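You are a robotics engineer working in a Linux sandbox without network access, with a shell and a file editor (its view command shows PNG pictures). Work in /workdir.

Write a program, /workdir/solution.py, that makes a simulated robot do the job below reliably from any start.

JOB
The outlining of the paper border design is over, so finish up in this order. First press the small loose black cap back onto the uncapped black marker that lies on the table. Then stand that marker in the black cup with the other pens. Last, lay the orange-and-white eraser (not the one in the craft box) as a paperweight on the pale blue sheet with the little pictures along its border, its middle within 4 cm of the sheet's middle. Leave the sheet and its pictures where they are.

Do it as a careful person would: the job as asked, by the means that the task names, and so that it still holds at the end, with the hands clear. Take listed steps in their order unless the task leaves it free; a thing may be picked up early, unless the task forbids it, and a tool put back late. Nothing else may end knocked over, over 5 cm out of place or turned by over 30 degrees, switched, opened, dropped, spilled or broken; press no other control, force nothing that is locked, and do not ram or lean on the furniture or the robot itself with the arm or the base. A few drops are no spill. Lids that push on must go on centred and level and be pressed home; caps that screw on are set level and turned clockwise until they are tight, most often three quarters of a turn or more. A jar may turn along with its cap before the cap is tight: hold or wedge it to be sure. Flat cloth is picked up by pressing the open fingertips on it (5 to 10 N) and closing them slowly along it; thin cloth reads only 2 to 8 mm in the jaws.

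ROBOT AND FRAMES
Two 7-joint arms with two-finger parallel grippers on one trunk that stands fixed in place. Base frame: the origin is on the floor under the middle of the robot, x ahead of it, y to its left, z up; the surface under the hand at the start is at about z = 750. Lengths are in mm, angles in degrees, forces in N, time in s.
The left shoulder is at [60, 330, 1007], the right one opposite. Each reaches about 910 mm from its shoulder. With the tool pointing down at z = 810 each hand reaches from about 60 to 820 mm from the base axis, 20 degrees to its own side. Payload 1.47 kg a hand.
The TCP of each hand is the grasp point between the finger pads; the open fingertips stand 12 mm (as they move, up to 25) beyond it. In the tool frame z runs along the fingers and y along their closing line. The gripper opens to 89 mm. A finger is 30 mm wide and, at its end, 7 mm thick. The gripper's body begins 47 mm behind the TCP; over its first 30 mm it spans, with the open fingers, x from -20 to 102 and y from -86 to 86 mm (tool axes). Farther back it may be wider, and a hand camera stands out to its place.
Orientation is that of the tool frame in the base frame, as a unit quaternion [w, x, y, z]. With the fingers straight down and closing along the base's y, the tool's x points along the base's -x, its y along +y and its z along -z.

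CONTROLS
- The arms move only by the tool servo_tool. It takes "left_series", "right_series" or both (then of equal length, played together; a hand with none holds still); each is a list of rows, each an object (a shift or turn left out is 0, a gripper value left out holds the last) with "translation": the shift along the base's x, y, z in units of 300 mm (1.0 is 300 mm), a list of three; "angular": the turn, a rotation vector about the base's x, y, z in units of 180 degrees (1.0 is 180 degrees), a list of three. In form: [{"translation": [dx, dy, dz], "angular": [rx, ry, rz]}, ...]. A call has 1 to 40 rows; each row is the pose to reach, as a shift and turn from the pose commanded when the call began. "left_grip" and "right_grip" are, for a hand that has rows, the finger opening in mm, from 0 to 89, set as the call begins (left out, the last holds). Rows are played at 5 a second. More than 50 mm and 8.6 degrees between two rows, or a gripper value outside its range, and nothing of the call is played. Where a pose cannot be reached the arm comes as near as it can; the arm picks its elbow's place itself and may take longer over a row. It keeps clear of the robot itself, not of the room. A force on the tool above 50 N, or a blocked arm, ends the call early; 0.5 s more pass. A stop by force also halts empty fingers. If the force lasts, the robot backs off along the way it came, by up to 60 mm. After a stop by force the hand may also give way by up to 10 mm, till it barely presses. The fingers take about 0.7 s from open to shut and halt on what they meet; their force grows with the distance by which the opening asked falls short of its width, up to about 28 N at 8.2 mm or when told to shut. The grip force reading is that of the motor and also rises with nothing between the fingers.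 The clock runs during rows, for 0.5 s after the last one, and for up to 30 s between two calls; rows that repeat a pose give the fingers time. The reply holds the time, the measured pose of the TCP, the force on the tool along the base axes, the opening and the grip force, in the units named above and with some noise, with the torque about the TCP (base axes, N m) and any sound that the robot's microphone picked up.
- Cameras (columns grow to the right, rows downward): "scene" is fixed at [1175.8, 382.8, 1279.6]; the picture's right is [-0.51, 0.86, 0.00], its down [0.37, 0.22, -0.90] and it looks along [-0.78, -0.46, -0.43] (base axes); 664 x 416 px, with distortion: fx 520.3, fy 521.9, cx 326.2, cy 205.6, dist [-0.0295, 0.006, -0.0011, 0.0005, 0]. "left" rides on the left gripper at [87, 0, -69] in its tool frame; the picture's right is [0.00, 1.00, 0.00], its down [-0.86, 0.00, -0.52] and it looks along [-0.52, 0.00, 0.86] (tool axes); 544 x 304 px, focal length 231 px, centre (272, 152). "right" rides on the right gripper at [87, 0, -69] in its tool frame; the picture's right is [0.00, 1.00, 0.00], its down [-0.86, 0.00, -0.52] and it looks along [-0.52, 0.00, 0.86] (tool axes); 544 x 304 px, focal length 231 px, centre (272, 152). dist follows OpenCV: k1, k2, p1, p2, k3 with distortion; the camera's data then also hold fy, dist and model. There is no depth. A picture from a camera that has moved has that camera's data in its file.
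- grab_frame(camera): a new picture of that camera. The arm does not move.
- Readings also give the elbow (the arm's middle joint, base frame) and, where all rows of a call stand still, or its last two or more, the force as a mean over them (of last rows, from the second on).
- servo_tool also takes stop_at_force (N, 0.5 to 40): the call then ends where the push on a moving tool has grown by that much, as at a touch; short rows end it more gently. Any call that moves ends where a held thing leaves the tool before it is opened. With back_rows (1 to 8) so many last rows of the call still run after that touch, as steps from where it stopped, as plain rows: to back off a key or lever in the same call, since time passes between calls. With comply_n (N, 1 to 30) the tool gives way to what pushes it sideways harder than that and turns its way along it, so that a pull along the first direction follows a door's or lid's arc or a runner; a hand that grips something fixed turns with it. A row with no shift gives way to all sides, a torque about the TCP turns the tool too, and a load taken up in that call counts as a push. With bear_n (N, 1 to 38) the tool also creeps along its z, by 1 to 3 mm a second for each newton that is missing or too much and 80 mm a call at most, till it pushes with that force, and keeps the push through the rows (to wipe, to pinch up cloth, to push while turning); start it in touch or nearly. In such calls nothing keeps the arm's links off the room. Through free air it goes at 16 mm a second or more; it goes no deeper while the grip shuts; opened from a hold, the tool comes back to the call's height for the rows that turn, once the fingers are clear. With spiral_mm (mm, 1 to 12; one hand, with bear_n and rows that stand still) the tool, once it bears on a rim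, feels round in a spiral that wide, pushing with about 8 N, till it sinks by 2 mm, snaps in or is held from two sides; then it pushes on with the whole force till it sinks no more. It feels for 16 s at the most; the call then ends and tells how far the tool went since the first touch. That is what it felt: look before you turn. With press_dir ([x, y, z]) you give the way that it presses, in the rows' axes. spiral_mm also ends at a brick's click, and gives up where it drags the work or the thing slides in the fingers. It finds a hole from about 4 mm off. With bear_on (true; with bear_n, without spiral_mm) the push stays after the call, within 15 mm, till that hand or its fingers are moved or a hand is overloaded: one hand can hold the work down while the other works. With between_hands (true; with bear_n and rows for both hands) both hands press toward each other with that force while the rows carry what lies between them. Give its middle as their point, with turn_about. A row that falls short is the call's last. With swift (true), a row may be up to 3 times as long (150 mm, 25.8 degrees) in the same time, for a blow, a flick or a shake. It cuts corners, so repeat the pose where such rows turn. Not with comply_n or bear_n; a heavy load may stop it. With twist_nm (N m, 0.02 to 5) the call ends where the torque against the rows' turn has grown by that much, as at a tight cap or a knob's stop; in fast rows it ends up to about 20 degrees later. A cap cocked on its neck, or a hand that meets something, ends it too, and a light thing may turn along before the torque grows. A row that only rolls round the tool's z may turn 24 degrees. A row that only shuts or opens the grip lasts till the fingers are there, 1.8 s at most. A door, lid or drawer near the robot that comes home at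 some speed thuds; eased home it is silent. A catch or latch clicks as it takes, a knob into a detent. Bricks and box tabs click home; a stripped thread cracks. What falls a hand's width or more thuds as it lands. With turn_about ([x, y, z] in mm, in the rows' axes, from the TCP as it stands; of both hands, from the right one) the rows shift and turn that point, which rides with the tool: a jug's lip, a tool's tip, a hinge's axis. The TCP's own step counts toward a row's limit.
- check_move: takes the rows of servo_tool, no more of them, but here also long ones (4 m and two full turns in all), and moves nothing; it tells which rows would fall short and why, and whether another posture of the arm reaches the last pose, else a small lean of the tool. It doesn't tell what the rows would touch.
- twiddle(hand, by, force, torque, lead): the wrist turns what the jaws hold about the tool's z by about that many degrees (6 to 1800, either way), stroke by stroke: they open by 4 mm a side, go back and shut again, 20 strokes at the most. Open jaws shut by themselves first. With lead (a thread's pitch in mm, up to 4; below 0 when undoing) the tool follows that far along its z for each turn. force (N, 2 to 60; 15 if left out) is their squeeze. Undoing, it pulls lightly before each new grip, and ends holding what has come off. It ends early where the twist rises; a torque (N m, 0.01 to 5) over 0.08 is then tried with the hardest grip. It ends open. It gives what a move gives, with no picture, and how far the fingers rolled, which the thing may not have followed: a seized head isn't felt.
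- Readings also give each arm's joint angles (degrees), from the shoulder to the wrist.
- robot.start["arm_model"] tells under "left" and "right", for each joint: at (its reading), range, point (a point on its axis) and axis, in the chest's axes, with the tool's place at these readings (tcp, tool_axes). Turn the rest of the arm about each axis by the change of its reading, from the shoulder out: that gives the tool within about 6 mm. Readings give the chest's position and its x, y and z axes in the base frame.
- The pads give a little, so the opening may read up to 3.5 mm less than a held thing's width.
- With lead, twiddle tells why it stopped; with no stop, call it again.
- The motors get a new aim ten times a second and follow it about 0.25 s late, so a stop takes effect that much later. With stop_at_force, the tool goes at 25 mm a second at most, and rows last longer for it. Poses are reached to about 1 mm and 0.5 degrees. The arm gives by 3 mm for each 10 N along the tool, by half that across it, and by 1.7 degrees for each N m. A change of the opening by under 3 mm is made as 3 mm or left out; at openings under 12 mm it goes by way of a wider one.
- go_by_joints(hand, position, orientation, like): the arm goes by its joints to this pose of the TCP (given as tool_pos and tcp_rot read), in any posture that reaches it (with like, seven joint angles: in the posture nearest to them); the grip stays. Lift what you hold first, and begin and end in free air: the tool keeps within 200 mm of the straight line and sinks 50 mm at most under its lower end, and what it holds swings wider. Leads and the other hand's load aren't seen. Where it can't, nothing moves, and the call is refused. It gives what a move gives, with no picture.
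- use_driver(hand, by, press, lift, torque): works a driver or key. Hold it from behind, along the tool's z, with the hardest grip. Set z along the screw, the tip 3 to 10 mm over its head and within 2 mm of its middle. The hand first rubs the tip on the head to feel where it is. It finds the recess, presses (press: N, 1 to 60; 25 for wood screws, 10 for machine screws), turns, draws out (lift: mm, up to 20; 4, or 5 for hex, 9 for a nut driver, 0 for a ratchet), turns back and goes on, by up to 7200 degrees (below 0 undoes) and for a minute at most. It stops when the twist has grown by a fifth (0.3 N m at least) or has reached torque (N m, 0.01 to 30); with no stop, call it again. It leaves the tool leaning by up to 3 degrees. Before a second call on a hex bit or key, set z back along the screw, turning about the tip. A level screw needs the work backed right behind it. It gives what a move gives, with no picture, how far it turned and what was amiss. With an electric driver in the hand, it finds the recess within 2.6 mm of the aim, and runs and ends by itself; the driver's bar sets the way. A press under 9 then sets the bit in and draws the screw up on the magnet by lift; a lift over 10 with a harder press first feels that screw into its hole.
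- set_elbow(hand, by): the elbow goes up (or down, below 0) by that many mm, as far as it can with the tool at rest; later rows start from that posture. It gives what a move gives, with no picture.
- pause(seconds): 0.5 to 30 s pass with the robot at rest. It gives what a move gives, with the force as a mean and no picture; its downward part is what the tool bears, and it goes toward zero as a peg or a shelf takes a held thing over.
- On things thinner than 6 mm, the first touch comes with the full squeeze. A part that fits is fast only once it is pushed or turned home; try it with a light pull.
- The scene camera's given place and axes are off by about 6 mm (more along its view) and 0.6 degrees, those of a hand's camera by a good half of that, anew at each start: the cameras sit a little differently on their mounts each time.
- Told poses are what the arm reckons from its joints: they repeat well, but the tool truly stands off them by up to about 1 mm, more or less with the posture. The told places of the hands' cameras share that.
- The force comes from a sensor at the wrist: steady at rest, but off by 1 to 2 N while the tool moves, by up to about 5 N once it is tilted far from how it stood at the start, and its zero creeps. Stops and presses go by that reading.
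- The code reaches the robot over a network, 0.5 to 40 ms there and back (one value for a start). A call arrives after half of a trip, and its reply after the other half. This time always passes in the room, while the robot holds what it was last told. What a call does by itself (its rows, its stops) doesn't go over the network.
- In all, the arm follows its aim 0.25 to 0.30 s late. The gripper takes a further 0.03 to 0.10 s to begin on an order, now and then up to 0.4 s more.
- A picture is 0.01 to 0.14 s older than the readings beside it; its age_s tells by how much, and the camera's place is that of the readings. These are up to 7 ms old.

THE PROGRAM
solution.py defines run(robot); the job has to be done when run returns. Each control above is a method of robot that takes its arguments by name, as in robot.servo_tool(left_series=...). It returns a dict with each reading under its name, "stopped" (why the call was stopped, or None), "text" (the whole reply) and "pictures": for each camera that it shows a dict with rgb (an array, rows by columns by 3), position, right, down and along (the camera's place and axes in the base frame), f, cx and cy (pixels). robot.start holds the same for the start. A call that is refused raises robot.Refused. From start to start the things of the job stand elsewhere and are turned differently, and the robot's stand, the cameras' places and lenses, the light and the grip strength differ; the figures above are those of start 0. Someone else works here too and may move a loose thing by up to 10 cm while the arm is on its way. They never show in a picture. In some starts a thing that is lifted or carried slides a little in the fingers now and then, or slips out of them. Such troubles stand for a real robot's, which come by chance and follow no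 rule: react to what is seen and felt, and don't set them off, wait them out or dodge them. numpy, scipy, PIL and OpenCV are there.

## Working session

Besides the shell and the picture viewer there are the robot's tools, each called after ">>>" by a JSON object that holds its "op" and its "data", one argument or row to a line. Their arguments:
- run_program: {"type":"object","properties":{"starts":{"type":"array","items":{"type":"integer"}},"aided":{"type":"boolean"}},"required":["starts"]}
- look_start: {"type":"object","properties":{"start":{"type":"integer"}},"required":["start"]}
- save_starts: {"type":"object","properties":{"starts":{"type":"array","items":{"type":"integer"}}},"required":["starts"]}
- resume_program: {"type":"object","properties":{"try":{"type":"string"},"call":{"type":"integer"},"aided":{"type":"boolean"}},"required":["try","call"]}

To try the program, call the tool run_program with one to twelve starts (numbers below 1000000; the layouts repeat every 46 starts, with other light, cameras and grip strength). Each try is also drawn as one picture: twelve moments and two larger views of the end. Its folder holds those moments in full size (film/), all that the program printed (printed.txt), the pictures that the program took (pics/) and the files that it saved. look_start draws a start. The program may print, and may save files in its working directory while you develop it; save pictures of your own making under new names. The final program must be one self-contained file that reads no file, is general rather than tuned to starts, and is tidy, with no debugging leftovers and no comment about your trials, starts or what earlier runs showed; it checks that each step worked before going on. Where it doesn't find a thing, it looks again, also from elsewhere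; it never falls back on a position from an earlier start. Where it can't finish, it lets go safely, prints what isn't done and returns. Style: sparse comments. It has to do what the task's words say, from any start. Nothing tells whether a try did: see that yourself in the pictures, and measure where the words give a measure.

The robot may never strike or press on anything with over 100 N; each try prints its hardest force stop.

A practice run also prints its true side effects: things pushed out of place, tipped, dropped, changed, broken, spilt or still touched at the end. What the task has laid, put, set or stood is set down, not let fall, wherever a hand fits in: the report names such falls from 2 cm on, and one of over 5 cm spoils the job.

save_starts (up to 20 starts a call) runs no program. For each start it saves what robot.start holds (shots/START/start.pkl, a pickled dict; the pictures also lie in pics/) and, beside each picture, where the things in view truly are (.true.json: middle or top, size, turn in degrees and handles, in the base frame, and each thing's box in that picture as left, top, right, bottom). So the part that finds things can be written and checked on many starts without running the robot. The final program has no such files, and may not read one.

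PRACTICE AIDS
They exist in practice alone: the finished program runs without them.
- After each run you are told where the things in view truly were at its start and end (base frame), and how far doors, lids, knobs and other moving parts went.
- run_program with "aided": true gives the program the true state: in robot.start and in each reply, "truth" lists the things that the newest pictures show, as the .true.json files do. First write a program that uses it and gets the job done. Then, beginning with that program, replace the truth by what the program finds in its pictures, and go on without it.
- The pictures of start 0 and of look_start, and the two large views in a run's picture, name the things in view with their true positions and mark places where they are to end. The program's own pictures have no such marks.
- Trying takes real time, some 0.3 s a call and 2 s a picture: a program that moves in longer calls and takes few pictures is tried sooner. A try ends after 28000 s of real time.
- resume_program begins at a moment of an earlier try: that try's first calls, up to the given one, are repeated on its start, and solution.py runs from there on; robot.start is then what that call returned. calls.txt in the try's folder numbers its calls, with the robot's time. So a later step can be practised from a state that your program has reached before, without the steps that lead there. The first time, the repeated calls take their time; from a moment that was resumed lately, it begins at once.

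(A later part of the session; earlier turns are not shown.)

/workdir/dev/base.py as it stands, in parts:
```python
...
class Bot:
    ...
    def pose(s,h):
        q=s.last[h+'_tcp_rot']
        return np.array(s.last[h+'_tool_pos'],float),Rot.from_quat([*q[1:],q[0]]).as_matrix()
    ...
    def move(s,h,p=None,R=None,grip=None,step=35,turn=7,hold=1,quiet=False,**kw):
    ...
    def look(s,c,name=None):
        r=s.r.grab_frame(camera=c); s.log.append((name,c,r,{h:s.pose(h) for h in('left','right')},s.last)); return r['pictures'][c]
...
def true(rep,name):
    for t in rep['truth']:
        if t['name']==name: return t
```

>>> {"op": "resume_program", "data": {
  "try": "runs/007_start10",
  "call": 37,
  "aided": true
}}

```text
start 10: the program ran to its end; ended at 71 s after 31 calls; force stops 0; side effects: marker black is still touched; marker black/cap is still touched; picture: runs/010_start10/film.png
truly, at the start (base frame, mm): permanent marker middle [387.0, 230.0, 756.0], turned 90.0 degrees; pen cup middle [623.0, -57.0, 796.0], turned 50.0 degrees; eraser middle [304.0, -196.0, 756.0], turned -107.0 degrees; border sheet middle [787.0, -105.0, 750.0], its own corners [[904.0, -237.0, 750.0], [885.0, 41.0, 750.0], [670.0, 27.0, 750.0], [689.0, -252.0, 750.0]], 100% lying open; felt pen cap middle [583.0, -58.0, 886.0], turned -81.0 degrees; permanent marker cap middle [400.0, 50.0, 767.0], turned 90.0 degrees; felt pen cap middle [586.0, -38.0, 894.0], turned -132.0 degrees; felt pen cap middle [598.0, -24.0, 888.0], turned 179.0 degrees; whiteboard marker cap middle [610.0, -69.0, 871.0], turned -12.0 degrees; gel pen cap middle [617.0, -17.0, 882.0], turned 132.0 degrees; paint marker cap middle [627.0, -75.0, 864.0], turned 84.0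 degrees; ballpoint pen cap middle [634.0, -19.0, 876.0], turned 87.0 degrees; felt pen middle [591.0, -58.0, 826.0], turned -81.0 degrees; highlighter cap middle [639.0, -60.0, 848.0], turned -161.0 degrees; felt pen middle [594.0, -42.0, 830.0], turned -132.0 degrees; whiteboard marker middle [610.0, -69.0, 818.0], turned -12.0 degrees
truly, at the end (base frame, mm): permanent marker middle [370.0, 106.0, 851.0], turned 172.0 degrees; pen cup middle [623.0, -57.0, 796.0], turned 50.0 degrees; eraser middle [304.0, -196.0, 756.0], turned -107.0 degrees; border sheet middle [787.0, -105.0, 750.0], its own corners [[904.0, -237.0, 750.0], [885.0, 41.0, 750.0], [670.0, 27.0, 750.0], [689.0, -252.0, 750.0]], 100% lying open; permanent marker cap middle [369.0, 53.0, 904.0], turned 88.0 degrees; felt pen cap middle [586.0, -38.0, 894.0], turned -132.0 degrees; felt pen cap middle [583.0, -58.0, 886.0], turned -81.0 degrees; felt pen cap middle [598.0, -24.0, 888.0], turned 179.0 degrees; gel pen cap middle [617.0, -17.0, 882.0], turned 132.0 degrees; felt pen middle [591.0, -58.0, 826.0], turned -81.0 degrees; felt pen middle [604.0, -31.0, 827.0], turned 179.0 degrees; whiteboard marker cap middle [610.0, -69.0, 871.0], turned -12.0 degrees; ballpoint pen cap middle [634.0, -19.0, 876.0], turned 87.0 degrees; gel pen middle [618.0, -25.0, 824.0], turned 132.0 degrees; paint marker cap middle [627.0, -75.0, 864.0], turned 84.0 degrees; whiteboard marker middle [610.0, -69.0, 818.0], turned -12.0 degrees
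truly, parts that move: roller drum turns from 0 (shut) to 360 (open) degrees: 0.6 at the start, 0.6 to 0.6 on the way, 0.6 at the end
8 [0. 0. 0.] [-0.5  0.3  8.3] [ 0.  -0.1 -0. ] None None
12 [ 0.  -0.1  0. ] [ 0.1 -0.1 12.6] [ 0.2  1.1 -0.2] None None
15 [0.1 0.6 0. ] [-0.3  0.9 14.9] [ 0.2  0.8 -0.5] None None
18 [0.2 1.  0. ] [-0.   1.5 18. ] [-0.2  0.4 -0.8] None None
21 [0.1 1.2 0. ] [ 0.9  1.5 19.9] [-1.1  0.7 -4.2] None None
25 [0.1 1.2 0. ] [ 0.8  2.  22.7] [-2.1  1.  -9.3] None None
29 [0.1 1.2 0. ] [ 0.5  1.7 28.3] [-0.9  0.8 -4.3] None None
31 [0.1 1.2 0. ] [ 0.7  1.7 29.5] [-1.2  0.7 -6.2] None None
33 [0.1 1.2 0. ] [ 0.7  1.7 31. ] [-1.7  0.9 -9.2] None None
35 [0.1 1.2 0. ] [ 1.3  2.  32. ] [ -2.6   0.8 -11. ] None None
37 [0.1 1.2 0. ] [ 1.4  2.  33.2] [ -3.    1.  -12.3] None None
39 [0.1 1.2 0. ] [ 1.3  1.9 34.8] [ -3.6   1.4 -14.5] None snap
   truth [370.0, 111.0, 846.0] 46 [371.0, 71.0, 886.0] 45 88.0 56.6
26.39638868919118 [0.1 1.2 0. ] [ 0.1  1.7 26.9] [-0.   0.1  1.2] None None
   truth [370.0, 106.0, 851.0] 45 [370.0, 66.0, 891.0] 45 88.0 56.6
right t 57.8 err [0.  0.1 0. ] 0.2 F [-0.4, -0.2, 0.6] w 30.4 0.0 j [99.8, -3.9, -55.4, 139.9, 74.6, 28.7, -20.5] None
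   truth [370.0, 106.0, 851.0] 45 [369.0, 66.0, 890.0] 45 88.0 55.9
   truth [370.0, 106.0, 851.0] 45 [369.0, 66.0, 890.0] 45 88.0 55.9
right t 59.4 err [ 0.1 -0.2 -0.2] 0.2 F [-0.5, -1.5, 0.6] w 12.5 28.0 j [99.8, -3.9, -55.4, 140.0, 74.5, 28.7, -20.5] None
   truth [370.0, 106.0, 851.0] 45 [369.0, 66.0, 891.0] 45 88.0 56.6
24.39638868919118 [0.1 1.2 0. ] [-0.1  1.8 25.5] [0.3 0.1 2.3] None None
22.39638868919118 [0.1 1.2 0. ] [-0.1  1.7 24.5] [1.  0.5 4.3] None None
20.39638868919118 [0.1 1.2 0. ] [-0.3  1.5 23.1] [1.5 0.9 7.3] None None
18.39638868919118 [0.1 1.2 0. ] [-0.8  1.9 22.2] [2.4 0.8 9.3] None None
16.39638868919118 [0.1 1.2 0. ] [ 0.4  1.6 16.5] [-0.4  0.5 -0.5] None pop
14.39638868919118 [0.1 1.2 0. ] [ 0.3  1.6 15. ] [ 0.  -0.1 -0.5] None None
12.39638868919118 [0.1 1.2 0. ] [-0.1  1.8 12.6] [ 0.  -0.1 -0.1] None None
10.39638868919118 [0.1 1.2 0. ] [ 0.2  2.1 11. ] [ 0.2  0.  -0.1] None None
8.39638868919118 [0.1 1.2 0. ] [-0.   1.7  8.5] [-0.3  0.  -0.3] None None
6.3963886891911805 [0.1 1.2 0. ] [0.3 2.  6.8] [ 0.3 -0.4 -0.4] None None
   truth [370.0, 106.0, 851.0] 45 [369.0, 53.0, 904.0] 45 88.0 75.0
```

```bash
cd /workdir; ls dev; cat > dev/e3.py <<'E'
def run(robot):
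    np.set_printoptions(suppress=True,precision=1,linewidth=200)
    b=Bot(robot)
    def T(cam):
        b.look(cam); m=true(b.log[-1][2],'permanent marker'); c=true(b.log[-1][2],'permanent marker cap')
        if m and c: print('   truth',m['centre'],m['tilt'],c['centre'],c['tilt'],c['yaw'],np.linalg.norm(np.array(m['centre'])-c['centre']).round(1))
    RL=b.cmd['left'][1]; RR=b.cmd['right'][1]; pr=b.cmd['right'][0]+RR[:,2]*2; pl=b.cmd['left'][0]
    off=np.zeros(3); f0=RR.T@b.last['right_wrist_force']
    def go(k):
        r=b.move('right',pr+RR@(off+[0,0,k]),RR,quiet=True,hold=2)
        f=RR.T@r['right_wrist_force']-f0
        print(k,off,RR.T@(b.pose('right')[0]-pr),RL.T@(b.pose('left')[0]-pl),f,r['stopped'],r.get('heard'))
        return f,r
    for k in [8,12,15,18,20]:
        f,r=go(k)
        if abs(f[2])<3: off[:2]+=0.6*f[:2]
    T('left')
    b.move('right',grip=30,hold=3); T('left')
    go(-10); T('left'); T('right')
    b.move('right',grip=0,hold=3)
    for k in range(0,66,3):
        f,r=go(k)
        if k%12==0 or r.get('heard'): T('left')
        if f[2]<-42: break
    go(-10); T('left')
E
cat dev/base.py dev/e3.py > solution.py
```

```text
base.py
e1.py
e2.py
e3.py
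grid.py
kin.py
lib.py
mont.py
summ.py
```

>>> {"op": "resume_program", "data": {
  "try": "runs/007_start18",
  "call": 37,
  "aided": true
}}

```text
start 18: the program ran to its end; ended at 75 s after 40 calls; force stops 0; side effects: marker black is still touched; marker black/cap is still touched; picture: runs/011_start18/film.png
truly, at the start (base frame, mm): permanent marker middle [387.0, 230.0, 756.0], turned 90.0 degrees; pen cup middle [613.0, -80.0, 796.0], turned -54.0 degrees; eraser middle [233.0, -168.0, 756.0], turned -74.0 degrees; border sheet middle [787.0, -105.0, 750.0], its own corners [[904.0, -237.0, 750.0], [885.0, 41.0, 750.0], [670.0, 27.0, 750.0], [689.0, -252.0, 750.0]], 100% lying open; paint marker cap middle [595.0, -79.0, 864.0], turned -20.0 degrees; permanent marker cap middle [400.0, 50.0, 767.0], turned 90.0 degrees; felt pen cap middle [622.0, -41.0, 886.0], turned 175.0 degrees; whiteboard marker cap middle [604.0, -64.0, 871.0], turned -116.0 degrees; highlighter cap middle [606.0, -95.0, 848.0], turned 95.0 degrees; felt pen cap middle [640.0, -48.0, 894.0], turned 124.0 degrees; ballpoint pen cap middle [647.0, -100.0, 876.0], turned -17.0 degrees; gel pen cap middle [653.0, -84.0, 882.0], turned 28.0 degrees; pencil middle [632.0, -109.0, 840.0], turned -65.0 degrees; felt pen cap middle [651.0, -63.0, 888.0], turned 75.0 degrees; paint marker middle [595.0, -79.0, 815.0], turned -20.0 degrees; whiteboard marker middle [604.0, -64.0, 818.0], turned -116.0 degrees
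truly, at the end (base frame, mm): permanent marker middle [370.0, 115.0, 844.0], turned -34.0 degrees; pen cup middle [613.0, -80.0, 796.0], turned -54.0 degrees; eraser middle [233.0, -168.0, 756.0], turned -74.0 degrees; border sheet middle [787.0, -105.0, 750.0], its own corners [[904.0, -237.0, 750.0], [885.0, 41.0, 750.0], [670.0, 27.0, 750.0], [689.0, -252.0, 750.0]], 100% lying open; permanent marker cap middle [370.0, 72.0, 881.0], turned 96.0 degrees; paint marker cap middle [595.0, -79.0, 864.0], turned -20.0 degrees; whiteboard marker cap middle [604.0, -64.0, 871.0], turned -116.0 degrees; felt pen cap middle [622.0, -41.0, 886.0], turned 175.0 degrees; highlighter cap middle [606.0, -95.0, 848.0], turned 95.0 degrees; paint marker middle [595.0, -79.0, 815.0], turned -20.0 degrees; whiteboard marker middle [604.0, -64.0, 818.0], turned -116.0 degrees; felt pen cap middle [640.0, -48.0, 894.0], turned 124.0 degrees; felt pen middle [619.0, -49.0, 826.0], turned 175.0 degrees; felt pen cap middle [651.0, -63.0, 888.0], turned 75.0 degrees; lamp cut-out middle [626.0, 225.0, 750.0], its own corners [[636.0, 198.0, 750.0], [638.0, 229.0, 750.0], [608.0, 236.0, 750.0], [621.0, 200.0, 750.0]], 100% lying open; gel pen cap middle [653.0, -84.0, 882.0], turned 28.0 degrees
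 0. ] [ 0.8  3.5 -8.8] [-0.1 -0.2 -0. ] [ 0.  -0.1  0.2] None None
   truth [370.0, 105.0, 851.0] 45 [371.0, 60.0, 893.0] 55 101.0 61.6
   truth [370.0, 105.0, 851.0] 45 [371.0, 60.0, 893.0] 55 101.0 61.6
right t 50.8 err [-0.   0.7 -1. ] 0.1 F [0.4, 0.7, -0.5] w 0.0 20.2 j [73.5, -10.1, -32.6, 143.2, 65.4, 30.5, -14.1] None
0 [0.9 3.3 0. ] [1.2 3.5 0.1] [-0.1 -0.3  0.1] [-0.1  0.1  0.1] None None
   truth [370.0, 105.0, 851.0] 45 [371.0, 60.0, 893.0] 55 101.0 61.6
3 [0.9 3.3 0. ] [1.1 3.2 2.7] [-0.4 -0.2  0.2] [-0.1 -0.3 -1.1] None None
6 [0.9 3.3 0. ] [1.4 3.3 4.9] [-1.4 -0.2  0.7] [-0.9 -1.2 -4.5] None None
9 [0.9 3.3 0. ] [1.5 2.8 7. ] [-2.1 -0.4  0.8] [-1.2 -1.6 -6.6] None None
12 [0.9 3.3 0. ] [1.9 2.2 8.5] [-3.1 -0.6  0.4] [-1.7 -1.1 -9. ] None None
   truth [371.0, 107.0, 849.0] 45 [372.0, 65.0, 888.0] 51 101.0 57.3
15 [0.9 3.3 0. ] [ 2.3  2.5 10.7] [-4.3 -0.8  0.5] [ -2.3  -1.4 -12.6] None None
18 [0.9 3.3 0. ] [ 2.7  2.2 12.2] [-5.8 -0.9  0.1] [ -2.6  -1.2 -15.3] None None
21 [0.9 3.3 0. ] [ 3.3  2.1 13.7] [-6.8 -0.8  0.3] [ -3.3  -1.7 -18. ] None None
24 [0.9 3.3 0. ] [ 3.8  1.  15.2] [-8.5 -0.9  0.4] [ -3.7  -2.1 -20.9] None None
   truth [371.0, 111.0, 845.0] 46 [373.0, 70.0, 884.0] 47 100.0 56.6
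27 [0.9 3.3 0. ] [ 3.5  1.1 17.4] [-9.8 -1.5  0.5] [ -5.1  -2.5 -23.8] None snap
   truth [371.0, 112.0, 844.0] 46 [373.0, 71.0, 882.0] 47 100.0 55.9
30 [0.9 3.3 0. ] [ 4.1  1.2 19. ] [-11.4  -1.6   0.2] [ -5.5  -2.7 -27.1] None None
33 [0.9 3.3 0. ] [ 4.6  1.1 20.6] [-12.9  -1.6   0.2] [ -6.1  -2.8 -30.6] None None
36 [0.9 3.3 0. ] [ 4.9  1.2 23.1] [-14.1  -2.1  -0.3] [ -6.6  -1.8 -33. ] None None
   truth [372.0, 117.0, 841.0] 47 [375.0, 75.0, 878.0] 48 100.0 56.1
39 [0.9 3.3 0. ] [ 5.4  1.9 24.9] [-14.7  -2.6  -0.5] [ -6.9  -1.1 -34.9] None None
42 [0.9 3.3 0. ] [ 5.9  2.4 26.8] [-15.9  -2.9  -1. ] [ -7.3  -0.9 -37.1] None None
45 [0.9 3.3 0. ] [ 5.2  3.  32.3] [-12.9  -2.4  -0.9] [ -5.5   0.1 -30.8] None None
48 [0.9 3.3 0. ] [ 5.7  3.2 34.1] [-14.4  -2.5  -1. ] [ -6.    0.1 -34.4] None None
   truth [372.0, 127.0, 835.0] 51 [374.0, 83.0, 870.0] 51 97.0 56.3
51 [0.9 3.3 0. ] [ 6.1  3.  35.5] [-16.   -2.6  -1.3] [ -6.7   0.4 -37.6] None None
54 [0.9 3.3 0. ] [ 6.5  3.3 37.2] [-17.   -2.8  -1.3] [ -7.2   0.3 -40.4] None None
57 [0.9 3.3 0. ] [ 7.1  3.2 39.2] [-18.7  -2.9  -1.4] [ -7.9   0.4 -43.8] None None
-10 [0.9 3.3 0. ] [ 0.4  3.5 -9.8] [0.1 0.1 0.2] [-0.3 -0.1  0.1] None None
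   truth [370.0, 115.0, 844.0] 49 [370.0, 72.0, 881.0] 49 96.0 56.7
```

```bash
cd /workdir; python3 - <<'E'
import cv2,numpy as np,glob
def g(im): return (255*(im/255.)**0.55).astype(np.uint8)
a=cv2.imread('runs/004_start0/pics/010_left.png')[185:304,70:210]
b=cv2.imread('runs/005_start0/pics/020_right.png')[185:304,340:480]
c=cv2.imread('runs/007_start0/pics/044_left.png')[0:119,210:350]
d=cv2.imread('runs/007_start0/pics/073_left.png')[80:199,210:350]
r=lambda im:cv2.resize(g(im),None,fx=5,fy=5,interpolation=cv2.INTER_CUBIC)
cv2.imwrite('pics/g.png',np.vstack([np.hstack([r(a),r(b)]),np.hstack([r(c),r(d)])]))
E
```

```text
(no output)
```

View /workdir/pics/g.png

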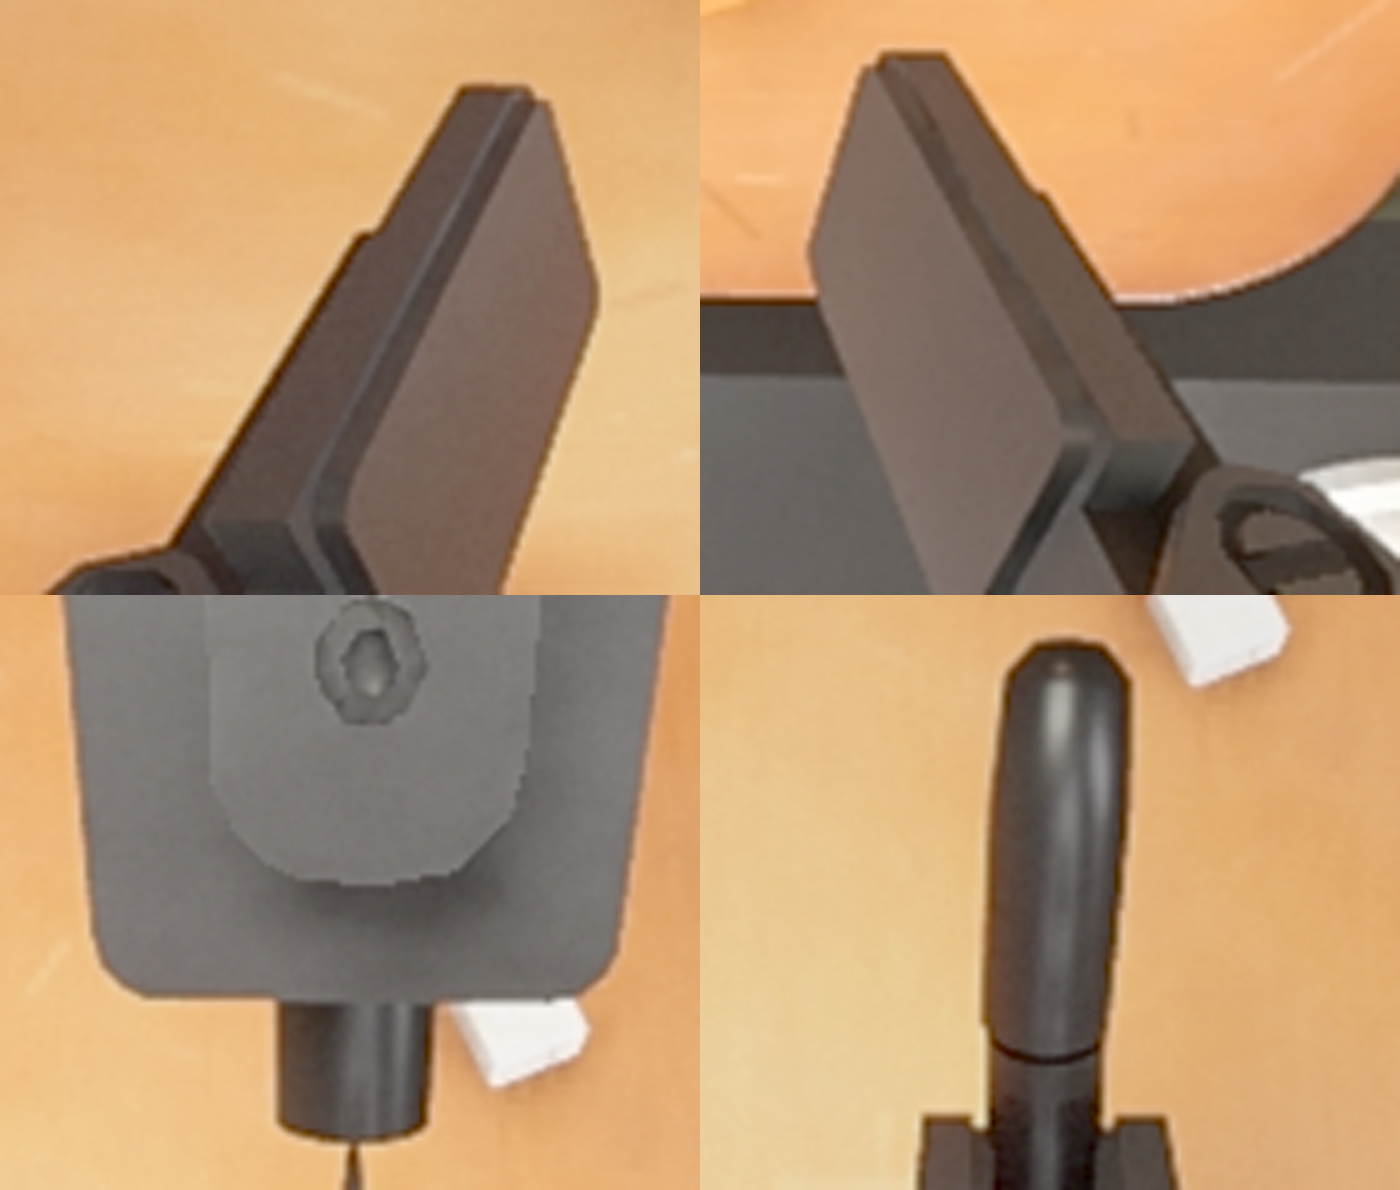

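```bash
cd /workdir && ls -la . dev runs | head -80 && cat dev/lib.py dev/kin.py dev/base.py
```

```text
.:
total 32
drwxr-xr-x  7 agent agent 4096 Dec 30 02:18 .
drwxr-xr-x 22 root  root  4096 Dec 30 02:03 ..
drwxr-xr-x  2 agent agent 4096 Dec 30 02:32 dev
drwxr-xr-x  2 agent agent 4096 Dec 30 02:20 pics
drwxr-xr-x 12 agent agent 4096 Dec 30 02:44 runs
drwxr-xr-x 62 agent agent 4096 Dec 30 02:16 shots
-rw-r--r--  1 agent agent 3115 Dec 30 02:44 solution.py
drwxr-xr-x  3 agent agent 4096 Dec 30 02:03 start0

dev:
total 44
drwxr-xr-x 2 agent agent 4096 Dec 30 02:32 .
drwxr-xr-x 7 agent agent 4096 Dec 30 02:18 ..
-rw-r--r-- 1 agent agent 1975 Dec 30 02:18 base.py
-rw-r--r-- 1 agent agent 1093 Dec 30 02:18 e1.py
-rw-r--r-- 1 agent agent 2893 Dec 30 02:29 e2.py
-rw-r--r-- 1 agent agent 1140 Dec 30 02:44 e3.py
-rw-r--r-- 1 agent agent  539 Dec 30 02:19 grid.py
-rw-r--r-- 1 agent agent 1409 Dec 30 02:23 kin.py
-rw-r--r-- 1 agent agent  505 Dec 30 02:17 lib.py
-rw-r--r-- 1 agent agent  397 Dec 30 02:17 mont.py
-rw-r--r-- 1 agent agent  747 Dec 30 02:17 summ.py

runs:
total 48
drwxr-xr-x 12 agent agent 4096 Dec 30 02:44 .
drwxr-xr-x  7 agent agent 4096 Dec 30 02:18 ..
drwxr-xr-x  4 agent agent 4096 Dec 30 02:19 004_start0
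drwxr-xr-x  4 agent agent 4096 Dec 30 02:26 005_start0
drwxr-xr-x  4 agent agent 4096 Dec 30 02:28 006_start0
drwxr-xr-x  4 agent agent 4096 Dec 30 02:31 007_start0
drwxr-xr-x  4 agent agent 4096 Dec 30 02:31 007_start10
drwxr-xr-x  4 agent agent 4096 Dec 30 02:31 007_start18
drwxr-xr-x  4 agent agent 4096 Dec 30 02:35 008_start0
drwxr-xr-x  4 agent agent 4096 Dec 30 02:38 009_start18
drwxr-xr-x  4 agent agent 4096 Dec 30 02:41 010_start10
drwxr-xr-x  4 agent agent 4096 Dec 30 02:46 011_start18
import pickle, json, numpy as np, cv2
def load(s):
    return pickle.load(open(f'/workdir/shots/{s}/start.pkl','rb'))
def truth(s):
    out={}
    for c in ('scene','left','right'):
        for t in json.load(open(f'/workdir/shots/{s}/pics/000_{c}.true.json'))['things']:
            k=(t['name'],tuple(t['centre']))
            out.setdefault(k,dict(t,cams={}))['cams'][c]=t.get('box')
    return list(out.values())
def one(T,name):
    r=[t for t in T if t['name']==name]
    return r[0] if r else None
import numpy as np
from scipy.spatial.transform import Rotation as Rot
class Arm:
    def __init__(s,m,chest):
        s.at=np.array(m['at']); s.lo,s.hi=np.array(m['range']).T; s.P=np.array(m['point'])+chest
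        A=np.array(m['axis']); s.A=A/np.linalg.norm(A,axis=1)[:,None]; s.tcp=np.array(m['tcp'])+chest; s.R=np.array(m['tool_axes']).T
        s.K=np.array([[[0,-a[2],a[1]],[a[2],0,-a[0]],[-a[1],a[0],0]] for a in s.A]); s.K2=s.K@s.K
    def fk(s,q):
        t=np.radians(q-s.at); E=np.eye(3)+np.sin(t)[:,None,None]*s.K+(1-np.cos(t))[:,None,None]*s.K2
        R=np.eye(3); o=np.zeros(3); P=np.empty((7,3)); A=np.empty((7,3))
        for i in range(7):
            P[i]=R@s.P[i]+o; A[i]=R@s.A[i]; R=R@E[i]; o=P[i]-R@s.P[i]
        return R@s.tcp+o,R@s.R,P,A
    def ik(s,p,R,q,margin=5,it=60):
        q=np.array(q,float)
        for _ in range(it):
            t,T,P,A=s.fk(q)
            e=np.r_[p-t,200*Rot.from_matrix(R@T.T).as_rotvec()]
            n=np.linalg.norm(e)
            if n<0.5: break
            J=np.vstack([np.cross(A,t-P).T,200*A.T])
            e*=min(1,80/n)
            for _ in range(2):
                dq=np.degrees(J.T@np.linalg.solve(J@J.T+100*np.eye(6),e))
                st=((q<=s.lo+margin+1e-6)&(dq<0))|((q>=s.hi-margin-1e-6)&(dq>0))
                if not st.any(): break
                J[:,st]=0
            q=np.clip(q+dq,s.lo+margin,s.hi-margin)
        return q,n
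import numpy as np, cv2, pickle, time
from scipy.spatial.transform import Rotation as Rot

def unit(v):
    v=np.asarray(v,float); return v/np.linalg.norm(v)
def rot(axis,deg):
    return Rot.from_rotvec(unit(axis)*np.radians(deg)).as_matrix()
X,Y,Z=np.eye(3)
DOWN=np.diag([-1.,1,-1])
def down(yaw=0,tilt=0):
    return rot(Z,yaw)@rot(Y,tilt)@DOWN
class Bot:
    def __init__(s,robot):
        s.r=robot; s.last=robot.start; s.cmd={h:s.pose(h) for h in('left','right')}; s.n=0; s.log=[]
    def pose(s,h):
        q=s.last[h+'_tcp_rot']
        return np.array(s.last[h+'_tool_pos'],float),Rot.from_quat([*q[1:],q[0]]).as_matrix()
    def rows(s,h,p,R,step=35,turn=7):
        p0,R0=s.cmd[h]; d=np.array(p,float)-p0; w=Rot.from_matrix(R@R0.T).as_rotvec(degrees=True)
        n=max(1,int(np.ceil(max(np.linalg.norm(d)/step,np.linalg.norm(w)/turn))))
        return [dict(translation=list(d*k/n/300),angular=list(w*k/n/180)) for k in range(1,n+1)]
    def move(s,h,p=None,R=None,grip=None,step=35,turn=7,hold=1,quiet=False,**kw):
        p=s.cmd[h][0] if p is None else np.array(p,float); R=s.cmd[h][1] if R is None else R
        rows=s.rows(h,p,R,step,turn); rows+=[rows[-1]]*hold
        a={h+'_series':rows}
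        if grip is not None:a[h+'_grip']=grip
        s.last=s.r.servo_tool(**a,**kw)
        s.cmd[h]=s.pose(h) if s.last['stopped'] else (p,R)
        q,Q=s.pose(h)
        if not quiet: print(h,'t',s.last['clock'],'err',np.round(q-p,1),round(np.degrees(Rot.from_matrix(Q@R.T).magnitude()),1),'F',s.last[h+'_wrist_force'],'w',s.last[h+'_gripper_width'],s.last[h+'_grasp_force'],'j',s.last[h+'_joint angles'],s.last['stopped'])
        return s.last
    def look(s,c,name=None):
        r=s.r.grab_frame(camera=c); s.log.append((name,c,r,{h:s.pose(h) for h in('left','right')},s.last)); return r['pictures'][c]
    def save(s,f='log.pkl'):
        pickle.dump(s.log,open(f,'wb'))
def true(rep,name):
    for t in rep['truth']:
        if t['name']==name: return t
```

```bash
cd /workdir && cat dev/e2.py dev/e3.py dev/grid.py dev/mont.py; cat shots/0/pics/000_scene.true.json | head -c 3500
```

```text
def run(robot):
    np.set_printoptions(suppress=True,precision=1,linewidth=200)
    b=Bot(robot)
    def T(name,cam):
        b.look(cam); t=true(b.log[-1][2],name); print('   truth',t); return t
    mk=np.array(true(robot.start,'permanent marker')['centre'])
    b.move('left',mk+[0,0,200],down(90)); b.move('left',mk+[0,0,120],down(179))
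    for k in range(2):
        t=T('permanent marker','left'); mk=np.array(t['centre']); yaw=(t['yaw']-90+90)%180-90
        d=rot(Z,yaw)@X
        g=mk+12*d
        b.move('left',g+[0,0,55],down(180+yaw),grip=30)
    t=T('permanent marker','left')
    b.move('left',[g[0],g[1],765],stop_at_force=4,step=10)
    
    print(b.pose('left')[0])
    b.move('left',b.pose('left')[0]+[0,0,2.0])
    b.move('left',grip=0,hold=3)
    b.look('left')
    b.move('left',b.cmd['left'][0]+[0,0,60])
    T('permanent marker','left'); print(b.pose('left'))
    b.move('left',b.cmd['left'][0]+[0,0,60],down(150))
    RL=rot(X,-45)@down(90)
    P=np.array([370,60,900.])
    dL=RL[:,0]
    pl=P-55*dL-19*RL[:,2]
    b.move('left',pl+[0,100,0],down(90))
    b.move('left',pl+[0,100,0],RL)
    if b.last['left_gripper_width']<5: return
    cap=np.array([400,50,767.])
    b.move('right',cap+[0,-100,250],down(-90)); b.move('right',cap+[0,-30,120],down(-179))
    t=T('permanent marker cap','right'); cap=np.array(t['centre'])
    b.move('right',cap+[0,0,70],down(-179),grip=30)
    t=T('permanent marker cap','right'); cap=np.array(t['centre'])
    b.move('right',[cap[0],cap[1],787],step=15)
    b.look('right')
    b.move('right',grip=0,hold=3)
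    b.look('right')
    b.move('right',b.cmd['right'][0]+[0,0,60])
    T('permanent marker cap','right');print(b.pose('right'))
    RR=rot(X,45)@down(-180)
    pr=P-37*RR[:,2]
    
    b.move('right',pr+dL*40,RR)
    b.move('left',pl,RL)
    if b.last['left_gripper_width']<5 or b.last['right_gripper_width']<5: return
    T('permanent marker','left');T('permanent marker cap','right'); b.look('scene')
    b.move('right',pr+dL*10,RR)
    T('permanent marker cap','left');T('permanent marker','right'); b.look('scene')
    b.move('right',pr+dL*2,RR)
    T('permanent marker cap','left');T('permanent marker','right')
    for k in range(0,36,2):
        r=b.move('right',pr-dL*k,RR,quiet=True,hold=2)
        print(k,RR.T@(b.pose('right')[0]-pr),RR.T@r['right_wrist_force'],RL.T@r['left_wrist_force'],r['right_gripper_width'],r['left_gripper_width'],r['stopped'],[l for l in r['text'].split('\n') if 'sound' in l or 'click' in l])
        if np.linalg.norm(r['right_wrist_force'])>35: break
    T('permanent marker cap','left');T('permanent marker','right')
    b.move('right',b.cmd['right'][0]+dL*5)
    b.move('right',grip=30,hold=3)
    b.move('right',b.cmd['right'][0]+dL*40)
    T('permanent marker cap','left');T('permanent marker','right');print(true(b.log[-1][2],'permanent marker cap'));b.look('scene')
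    b.save()
def run(robot):
    np.set_printoptions(suppress=True,precision=1,linewidth=200)
    b=Bot(robot)
    def T(cam):
        b.look(cam); m=true(b.log[-1][2],'permanent marker'); c=true(b.log[-1][2],'permanent marker cap')
        if m and c: print('   truth',m['centre'],m['tilt'],c['centre'],c['tilt'],c['yaw'],np.linalg.norm(np.array(m['centre'])-c['centre']).round(1))
    RL=b.cmd['left'][1]; RR=b.cmd['right'][1]; pr=b.cmd['right'][0]+RR[:,2]*2; pl=b.cmd['left'][0]
    off=np.zeros(3); f0=RR.T@b.last['right_wrist_force']
    def go(k):
        r=b.move('right',pr+RR@(off+[0,0,k]),RR,quiet=True,hold=2)
        f=RR.T@r['right_wrist_force']-f0
        print(k,off,RR.T@(b.pose('right')[0]-pr),RL.T@(b.pose('left')[0]-pl),f,r['stopped'],r.get('heard'))
        return f,r
    for k in [8,12,15,18,20]:
        f,r=go(k)
        if abs(f[2])<3: off[:2]+=0.6*f[:2]
    T('left')
    b.move('right',grip=30,hold=3); T('left')
    go(-10); T('left'); T('right')
    b.move('right',grip=0,hold=3)
    for k in range(0,66,3):
        f,r=go(k)
        if k%12==0 or r.get('heard'): T('left')
        if f[2]<-42: break
    go(-10); T('left')
import sys,cv2,numpy as np
out=sys.argv[1]; cols=int(sys.argv[2]); sc=float(sys.argv[3]); ims=[]
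for f in sys.argv[4:]:
    im=cv2.imread(f)
    if im.shape[:2]!=(304,544): im=cv2.resize(im,(544,304),interpolation=cv2.INTER_AREA)
    im=cv2.resize(im,None,fx=sc,fy=sc,interpolation=cv2.INTER_CUBIC if sc>1 else cv2.INTER_AREA)
    cv2.putText(im,f.split('/')[-1][:-4],(4,14),0,0.5,(0,255,0),1); ims.append(im)
while len(ims)%cols: ims.append(ims[0]*0)
cv2.imwrite(out,np.vstack([np.hstack(ims[i:i+cols]) for i in range(0,len(ims),cols)]))
import sys; sys.path.insert(0,'dev')
from lib import *
ss=[int(a) for a in sys.argv[2:]]
rows=[]
for s in ss:
    d=load(s)['pictures']
    sc=cv2.resize(d['scene']['rgb'],(485,304),interpolation=cv2.INTER_AREA)
    r=np.hstack([sc,d['left']['rgb'],d['right']['rgb']]).copy()
    cv2.putText(r,str(s),(5,20),0,0.7,(0,255,0),2)
    rows.append(r)
cv2.imwrite(sys.argv[1],np.vstack(rows)[:,:,::-1])
{"time_s": 0.0, "things": [{"name": "permanent marker", "centre": [387.0, 230.0, 756.0], "size": [11.0, 11.0, 134.0], "yaw": 90.0, "tilt": 90, "foot_top_z": [750.0, 761.0], "box": [470, 275, 494, 314]}, {"name": "pen cup", "centre": [589.0, -91.0, 796.0], "size": [84.0, 82.0, 92.0], "yaw": -167.0, "tilt": 0, "foot_top_z": [750.0, 842.0], "box": [237, 242, 288, 308]}, {"name": "eraser", "centre": [335.0, -53.0, 756.0], "size": [62.0, 22.0, 12.0], "yaw": 114.0, "tilt": 0, "foot_top_z": [750.0, 762.0], "box": [338, 236, 369, 247]}, {"name": "border sheet", "centre": [787.0, -106.0, 750.0], "corners": [[670.0, 26.0, 750.0], [688.0, -252.0, 750.0], [904.0, -238.0, 750.0], [886.0, 41.0, 750.0]], "top_z": 750.0, "own_corners": [[904.0, -238.0, 750.0], [886.0, 41.0, 750.0], [670.0, 26.0, 750.0], [688.0, -252.0, 750.0]], "lies_open": 1.0, "box": [46, 298, 294, 421]}, {"name": "ballpoint pen cap", "centre": [557.0, -115.0, 876.0], "size": [9.0, 9.0, 34.0], "yaw":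 -129.0, "tilt": 8, "foot_top_z": [859.0, 894.0], "box": [259, 214, 265, 234]}, {"name": "gel pen cap", "centre": [570.0, -127.0, 882.0], "size": [10.0, 10.0, 34.0], "yaw": -85.0, "tilt": 8, "foot_top_z": [865.0, 900.0], "box": [248, 211, 255, 231]}, {"name": "felt pen cap", "centre": [590.0, -132.0, 888.0], "size": [11.0, 11.0, 34.0], "yaw": -37.0, "tilt": 8, "foot_top_z": [870.0, 906.0], "box": [236, 211, 246, 232]}, {"name": "felt pen cap", "centre": [608.0, -128.0, 894.0], "size": [11.0, 11.0, 34.0], "yaw": 12.0, "tilt": 8, "foot_top_z": [877.0, 912.0], "box": [231, 213, 241, 232]}, {"name": "permanent marker cap", "centre": [400.0, 50.0, 767.0], "size": [12.0, 12.0, 34.0], "yaw": 90.0, "tilt": 0, "foot_top_z": [750.0, 784.0], "box": [382, 256, 389, 274]}, {"name": "pencil", "centre": [555.0, -97.0, 840.0], "size": [8.0, 7.0, 172.0], "yaw": -177.0, "tilt": 8, "foot_top_z": [754.0, 925.0], "box": [270, 196, 274, 236]}, {"name": "felt pen cap", "centre": [622.0, -114.0, 886.0], "size": [11.0, 11.0, 34.0], "yaw": 63.0, "tilt": 8, "foot_top_z": [869.0, 904.0], "box": [232, 223, 242, 244]}, {"name": "highlighter cap", "centre": [578.0, -79.0, 848.0], "size": [20.0, 20.0, 36.0], "yaw": -17.0, "tilt": 0, "foot_top_z": [830.0, 866.0], "box": [272, 236, 278, 261]}, {"name": "whiteboard marker cap", "centre": [607.0, -88.0, 871.0], "size": [18.0, 18.0, 36.0], "yaw": 132.0, "tilt": 0, "foot_top_z": [853.0, 889.0], "box": [251, 230, 262, 255]}, {"name": "rubber roller", "centre": [534.0, 384.0, 762.0], "size": [146.0, 72.0, 23.0], "yaw": 98.0, "tilt": 1, "foot_top_z": [750.0, 775.0], "box": [505, 354, 623, 410]}, {"name": "paint marker cap", "centre": [597.0, -74.0, 864.0], "size": [17.0, 17.0, 36.0], "yaw": -132.0, "tilt": 0, "foot_top_z": [846.0, 882.0], "box": [261, 233, 273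, 257]}, {"name": "lamp cut-out", "centre": [626.0, 224.0, 750.0], "corners": [[608.0, 236.0, 750.0], [621.0, 200.0, 750.0], [636.0, 197.0, 750.0], [621.0, 247.0, 751.0]], "top_z": 751.0, "own_corners": [[636.0, 197.0, 750.0], [639.0, 229.0, 750.0], [608.0, 236.0, 750.0], [621.0, 200.0, 750.0]], "lies_open": 1.0, "box": [409, 372, 446, 387]}]}
```

View /workdir/start0/pics/000_scene.png

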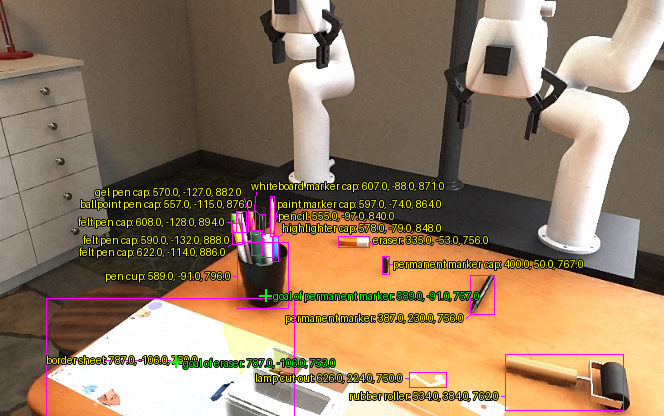

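```bash
cd /workdir && ls runs/004_start0/pics runs/007_start18/pics && python dev/mont.py pics/g.png 0 7 23 31
```

```text
runs/004_start0/pics:
000_left.json
000_left.png
000_right.json
000_right.png
000_scene.json
000_scene.png
003_left.json
003_left.png
006_left.json
006_left.png
008_left.json
008_left.png
010_left.json
010_left.png
012_left.json
012_left.png
015_left.json
015_left.png
019_right.json
019_right.png
021_right.json
021_right.png
023_right.json
023_right.png
025_right.json
025_right.png
028_right.json
028_right.png

runs/007_start18/pics:
000_left.json
000_left.png
000_right.json
000_right.png
000_scene.json
000_scene.png
004_left.json
004_left.png
006_left.json
006_left.png
008_left.json
008_left.png
013_left.json
013_left.png
015_left.json
015_left.png
023_right.json
023_right.png
025_right.json
025_right.png
028_right.json
028_right.png
030_right.json
030_right.png
032_right.json
032_right.png
036_left.json
036_left.png
037_right.json
037_right.png
038_scene.json
038_scene.png
040_left.json
040_left.png
041_right.json
041_right.png
042_scene.json
042_scene.png
044_left.json
044_left.png
045_right.json
045_right.png
067_left.json
067_left.png
068_right.json
068_right.png
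073_left.json
073_left.png
074_right.json
074_right.png
075_scene.json
075_scene.png
```

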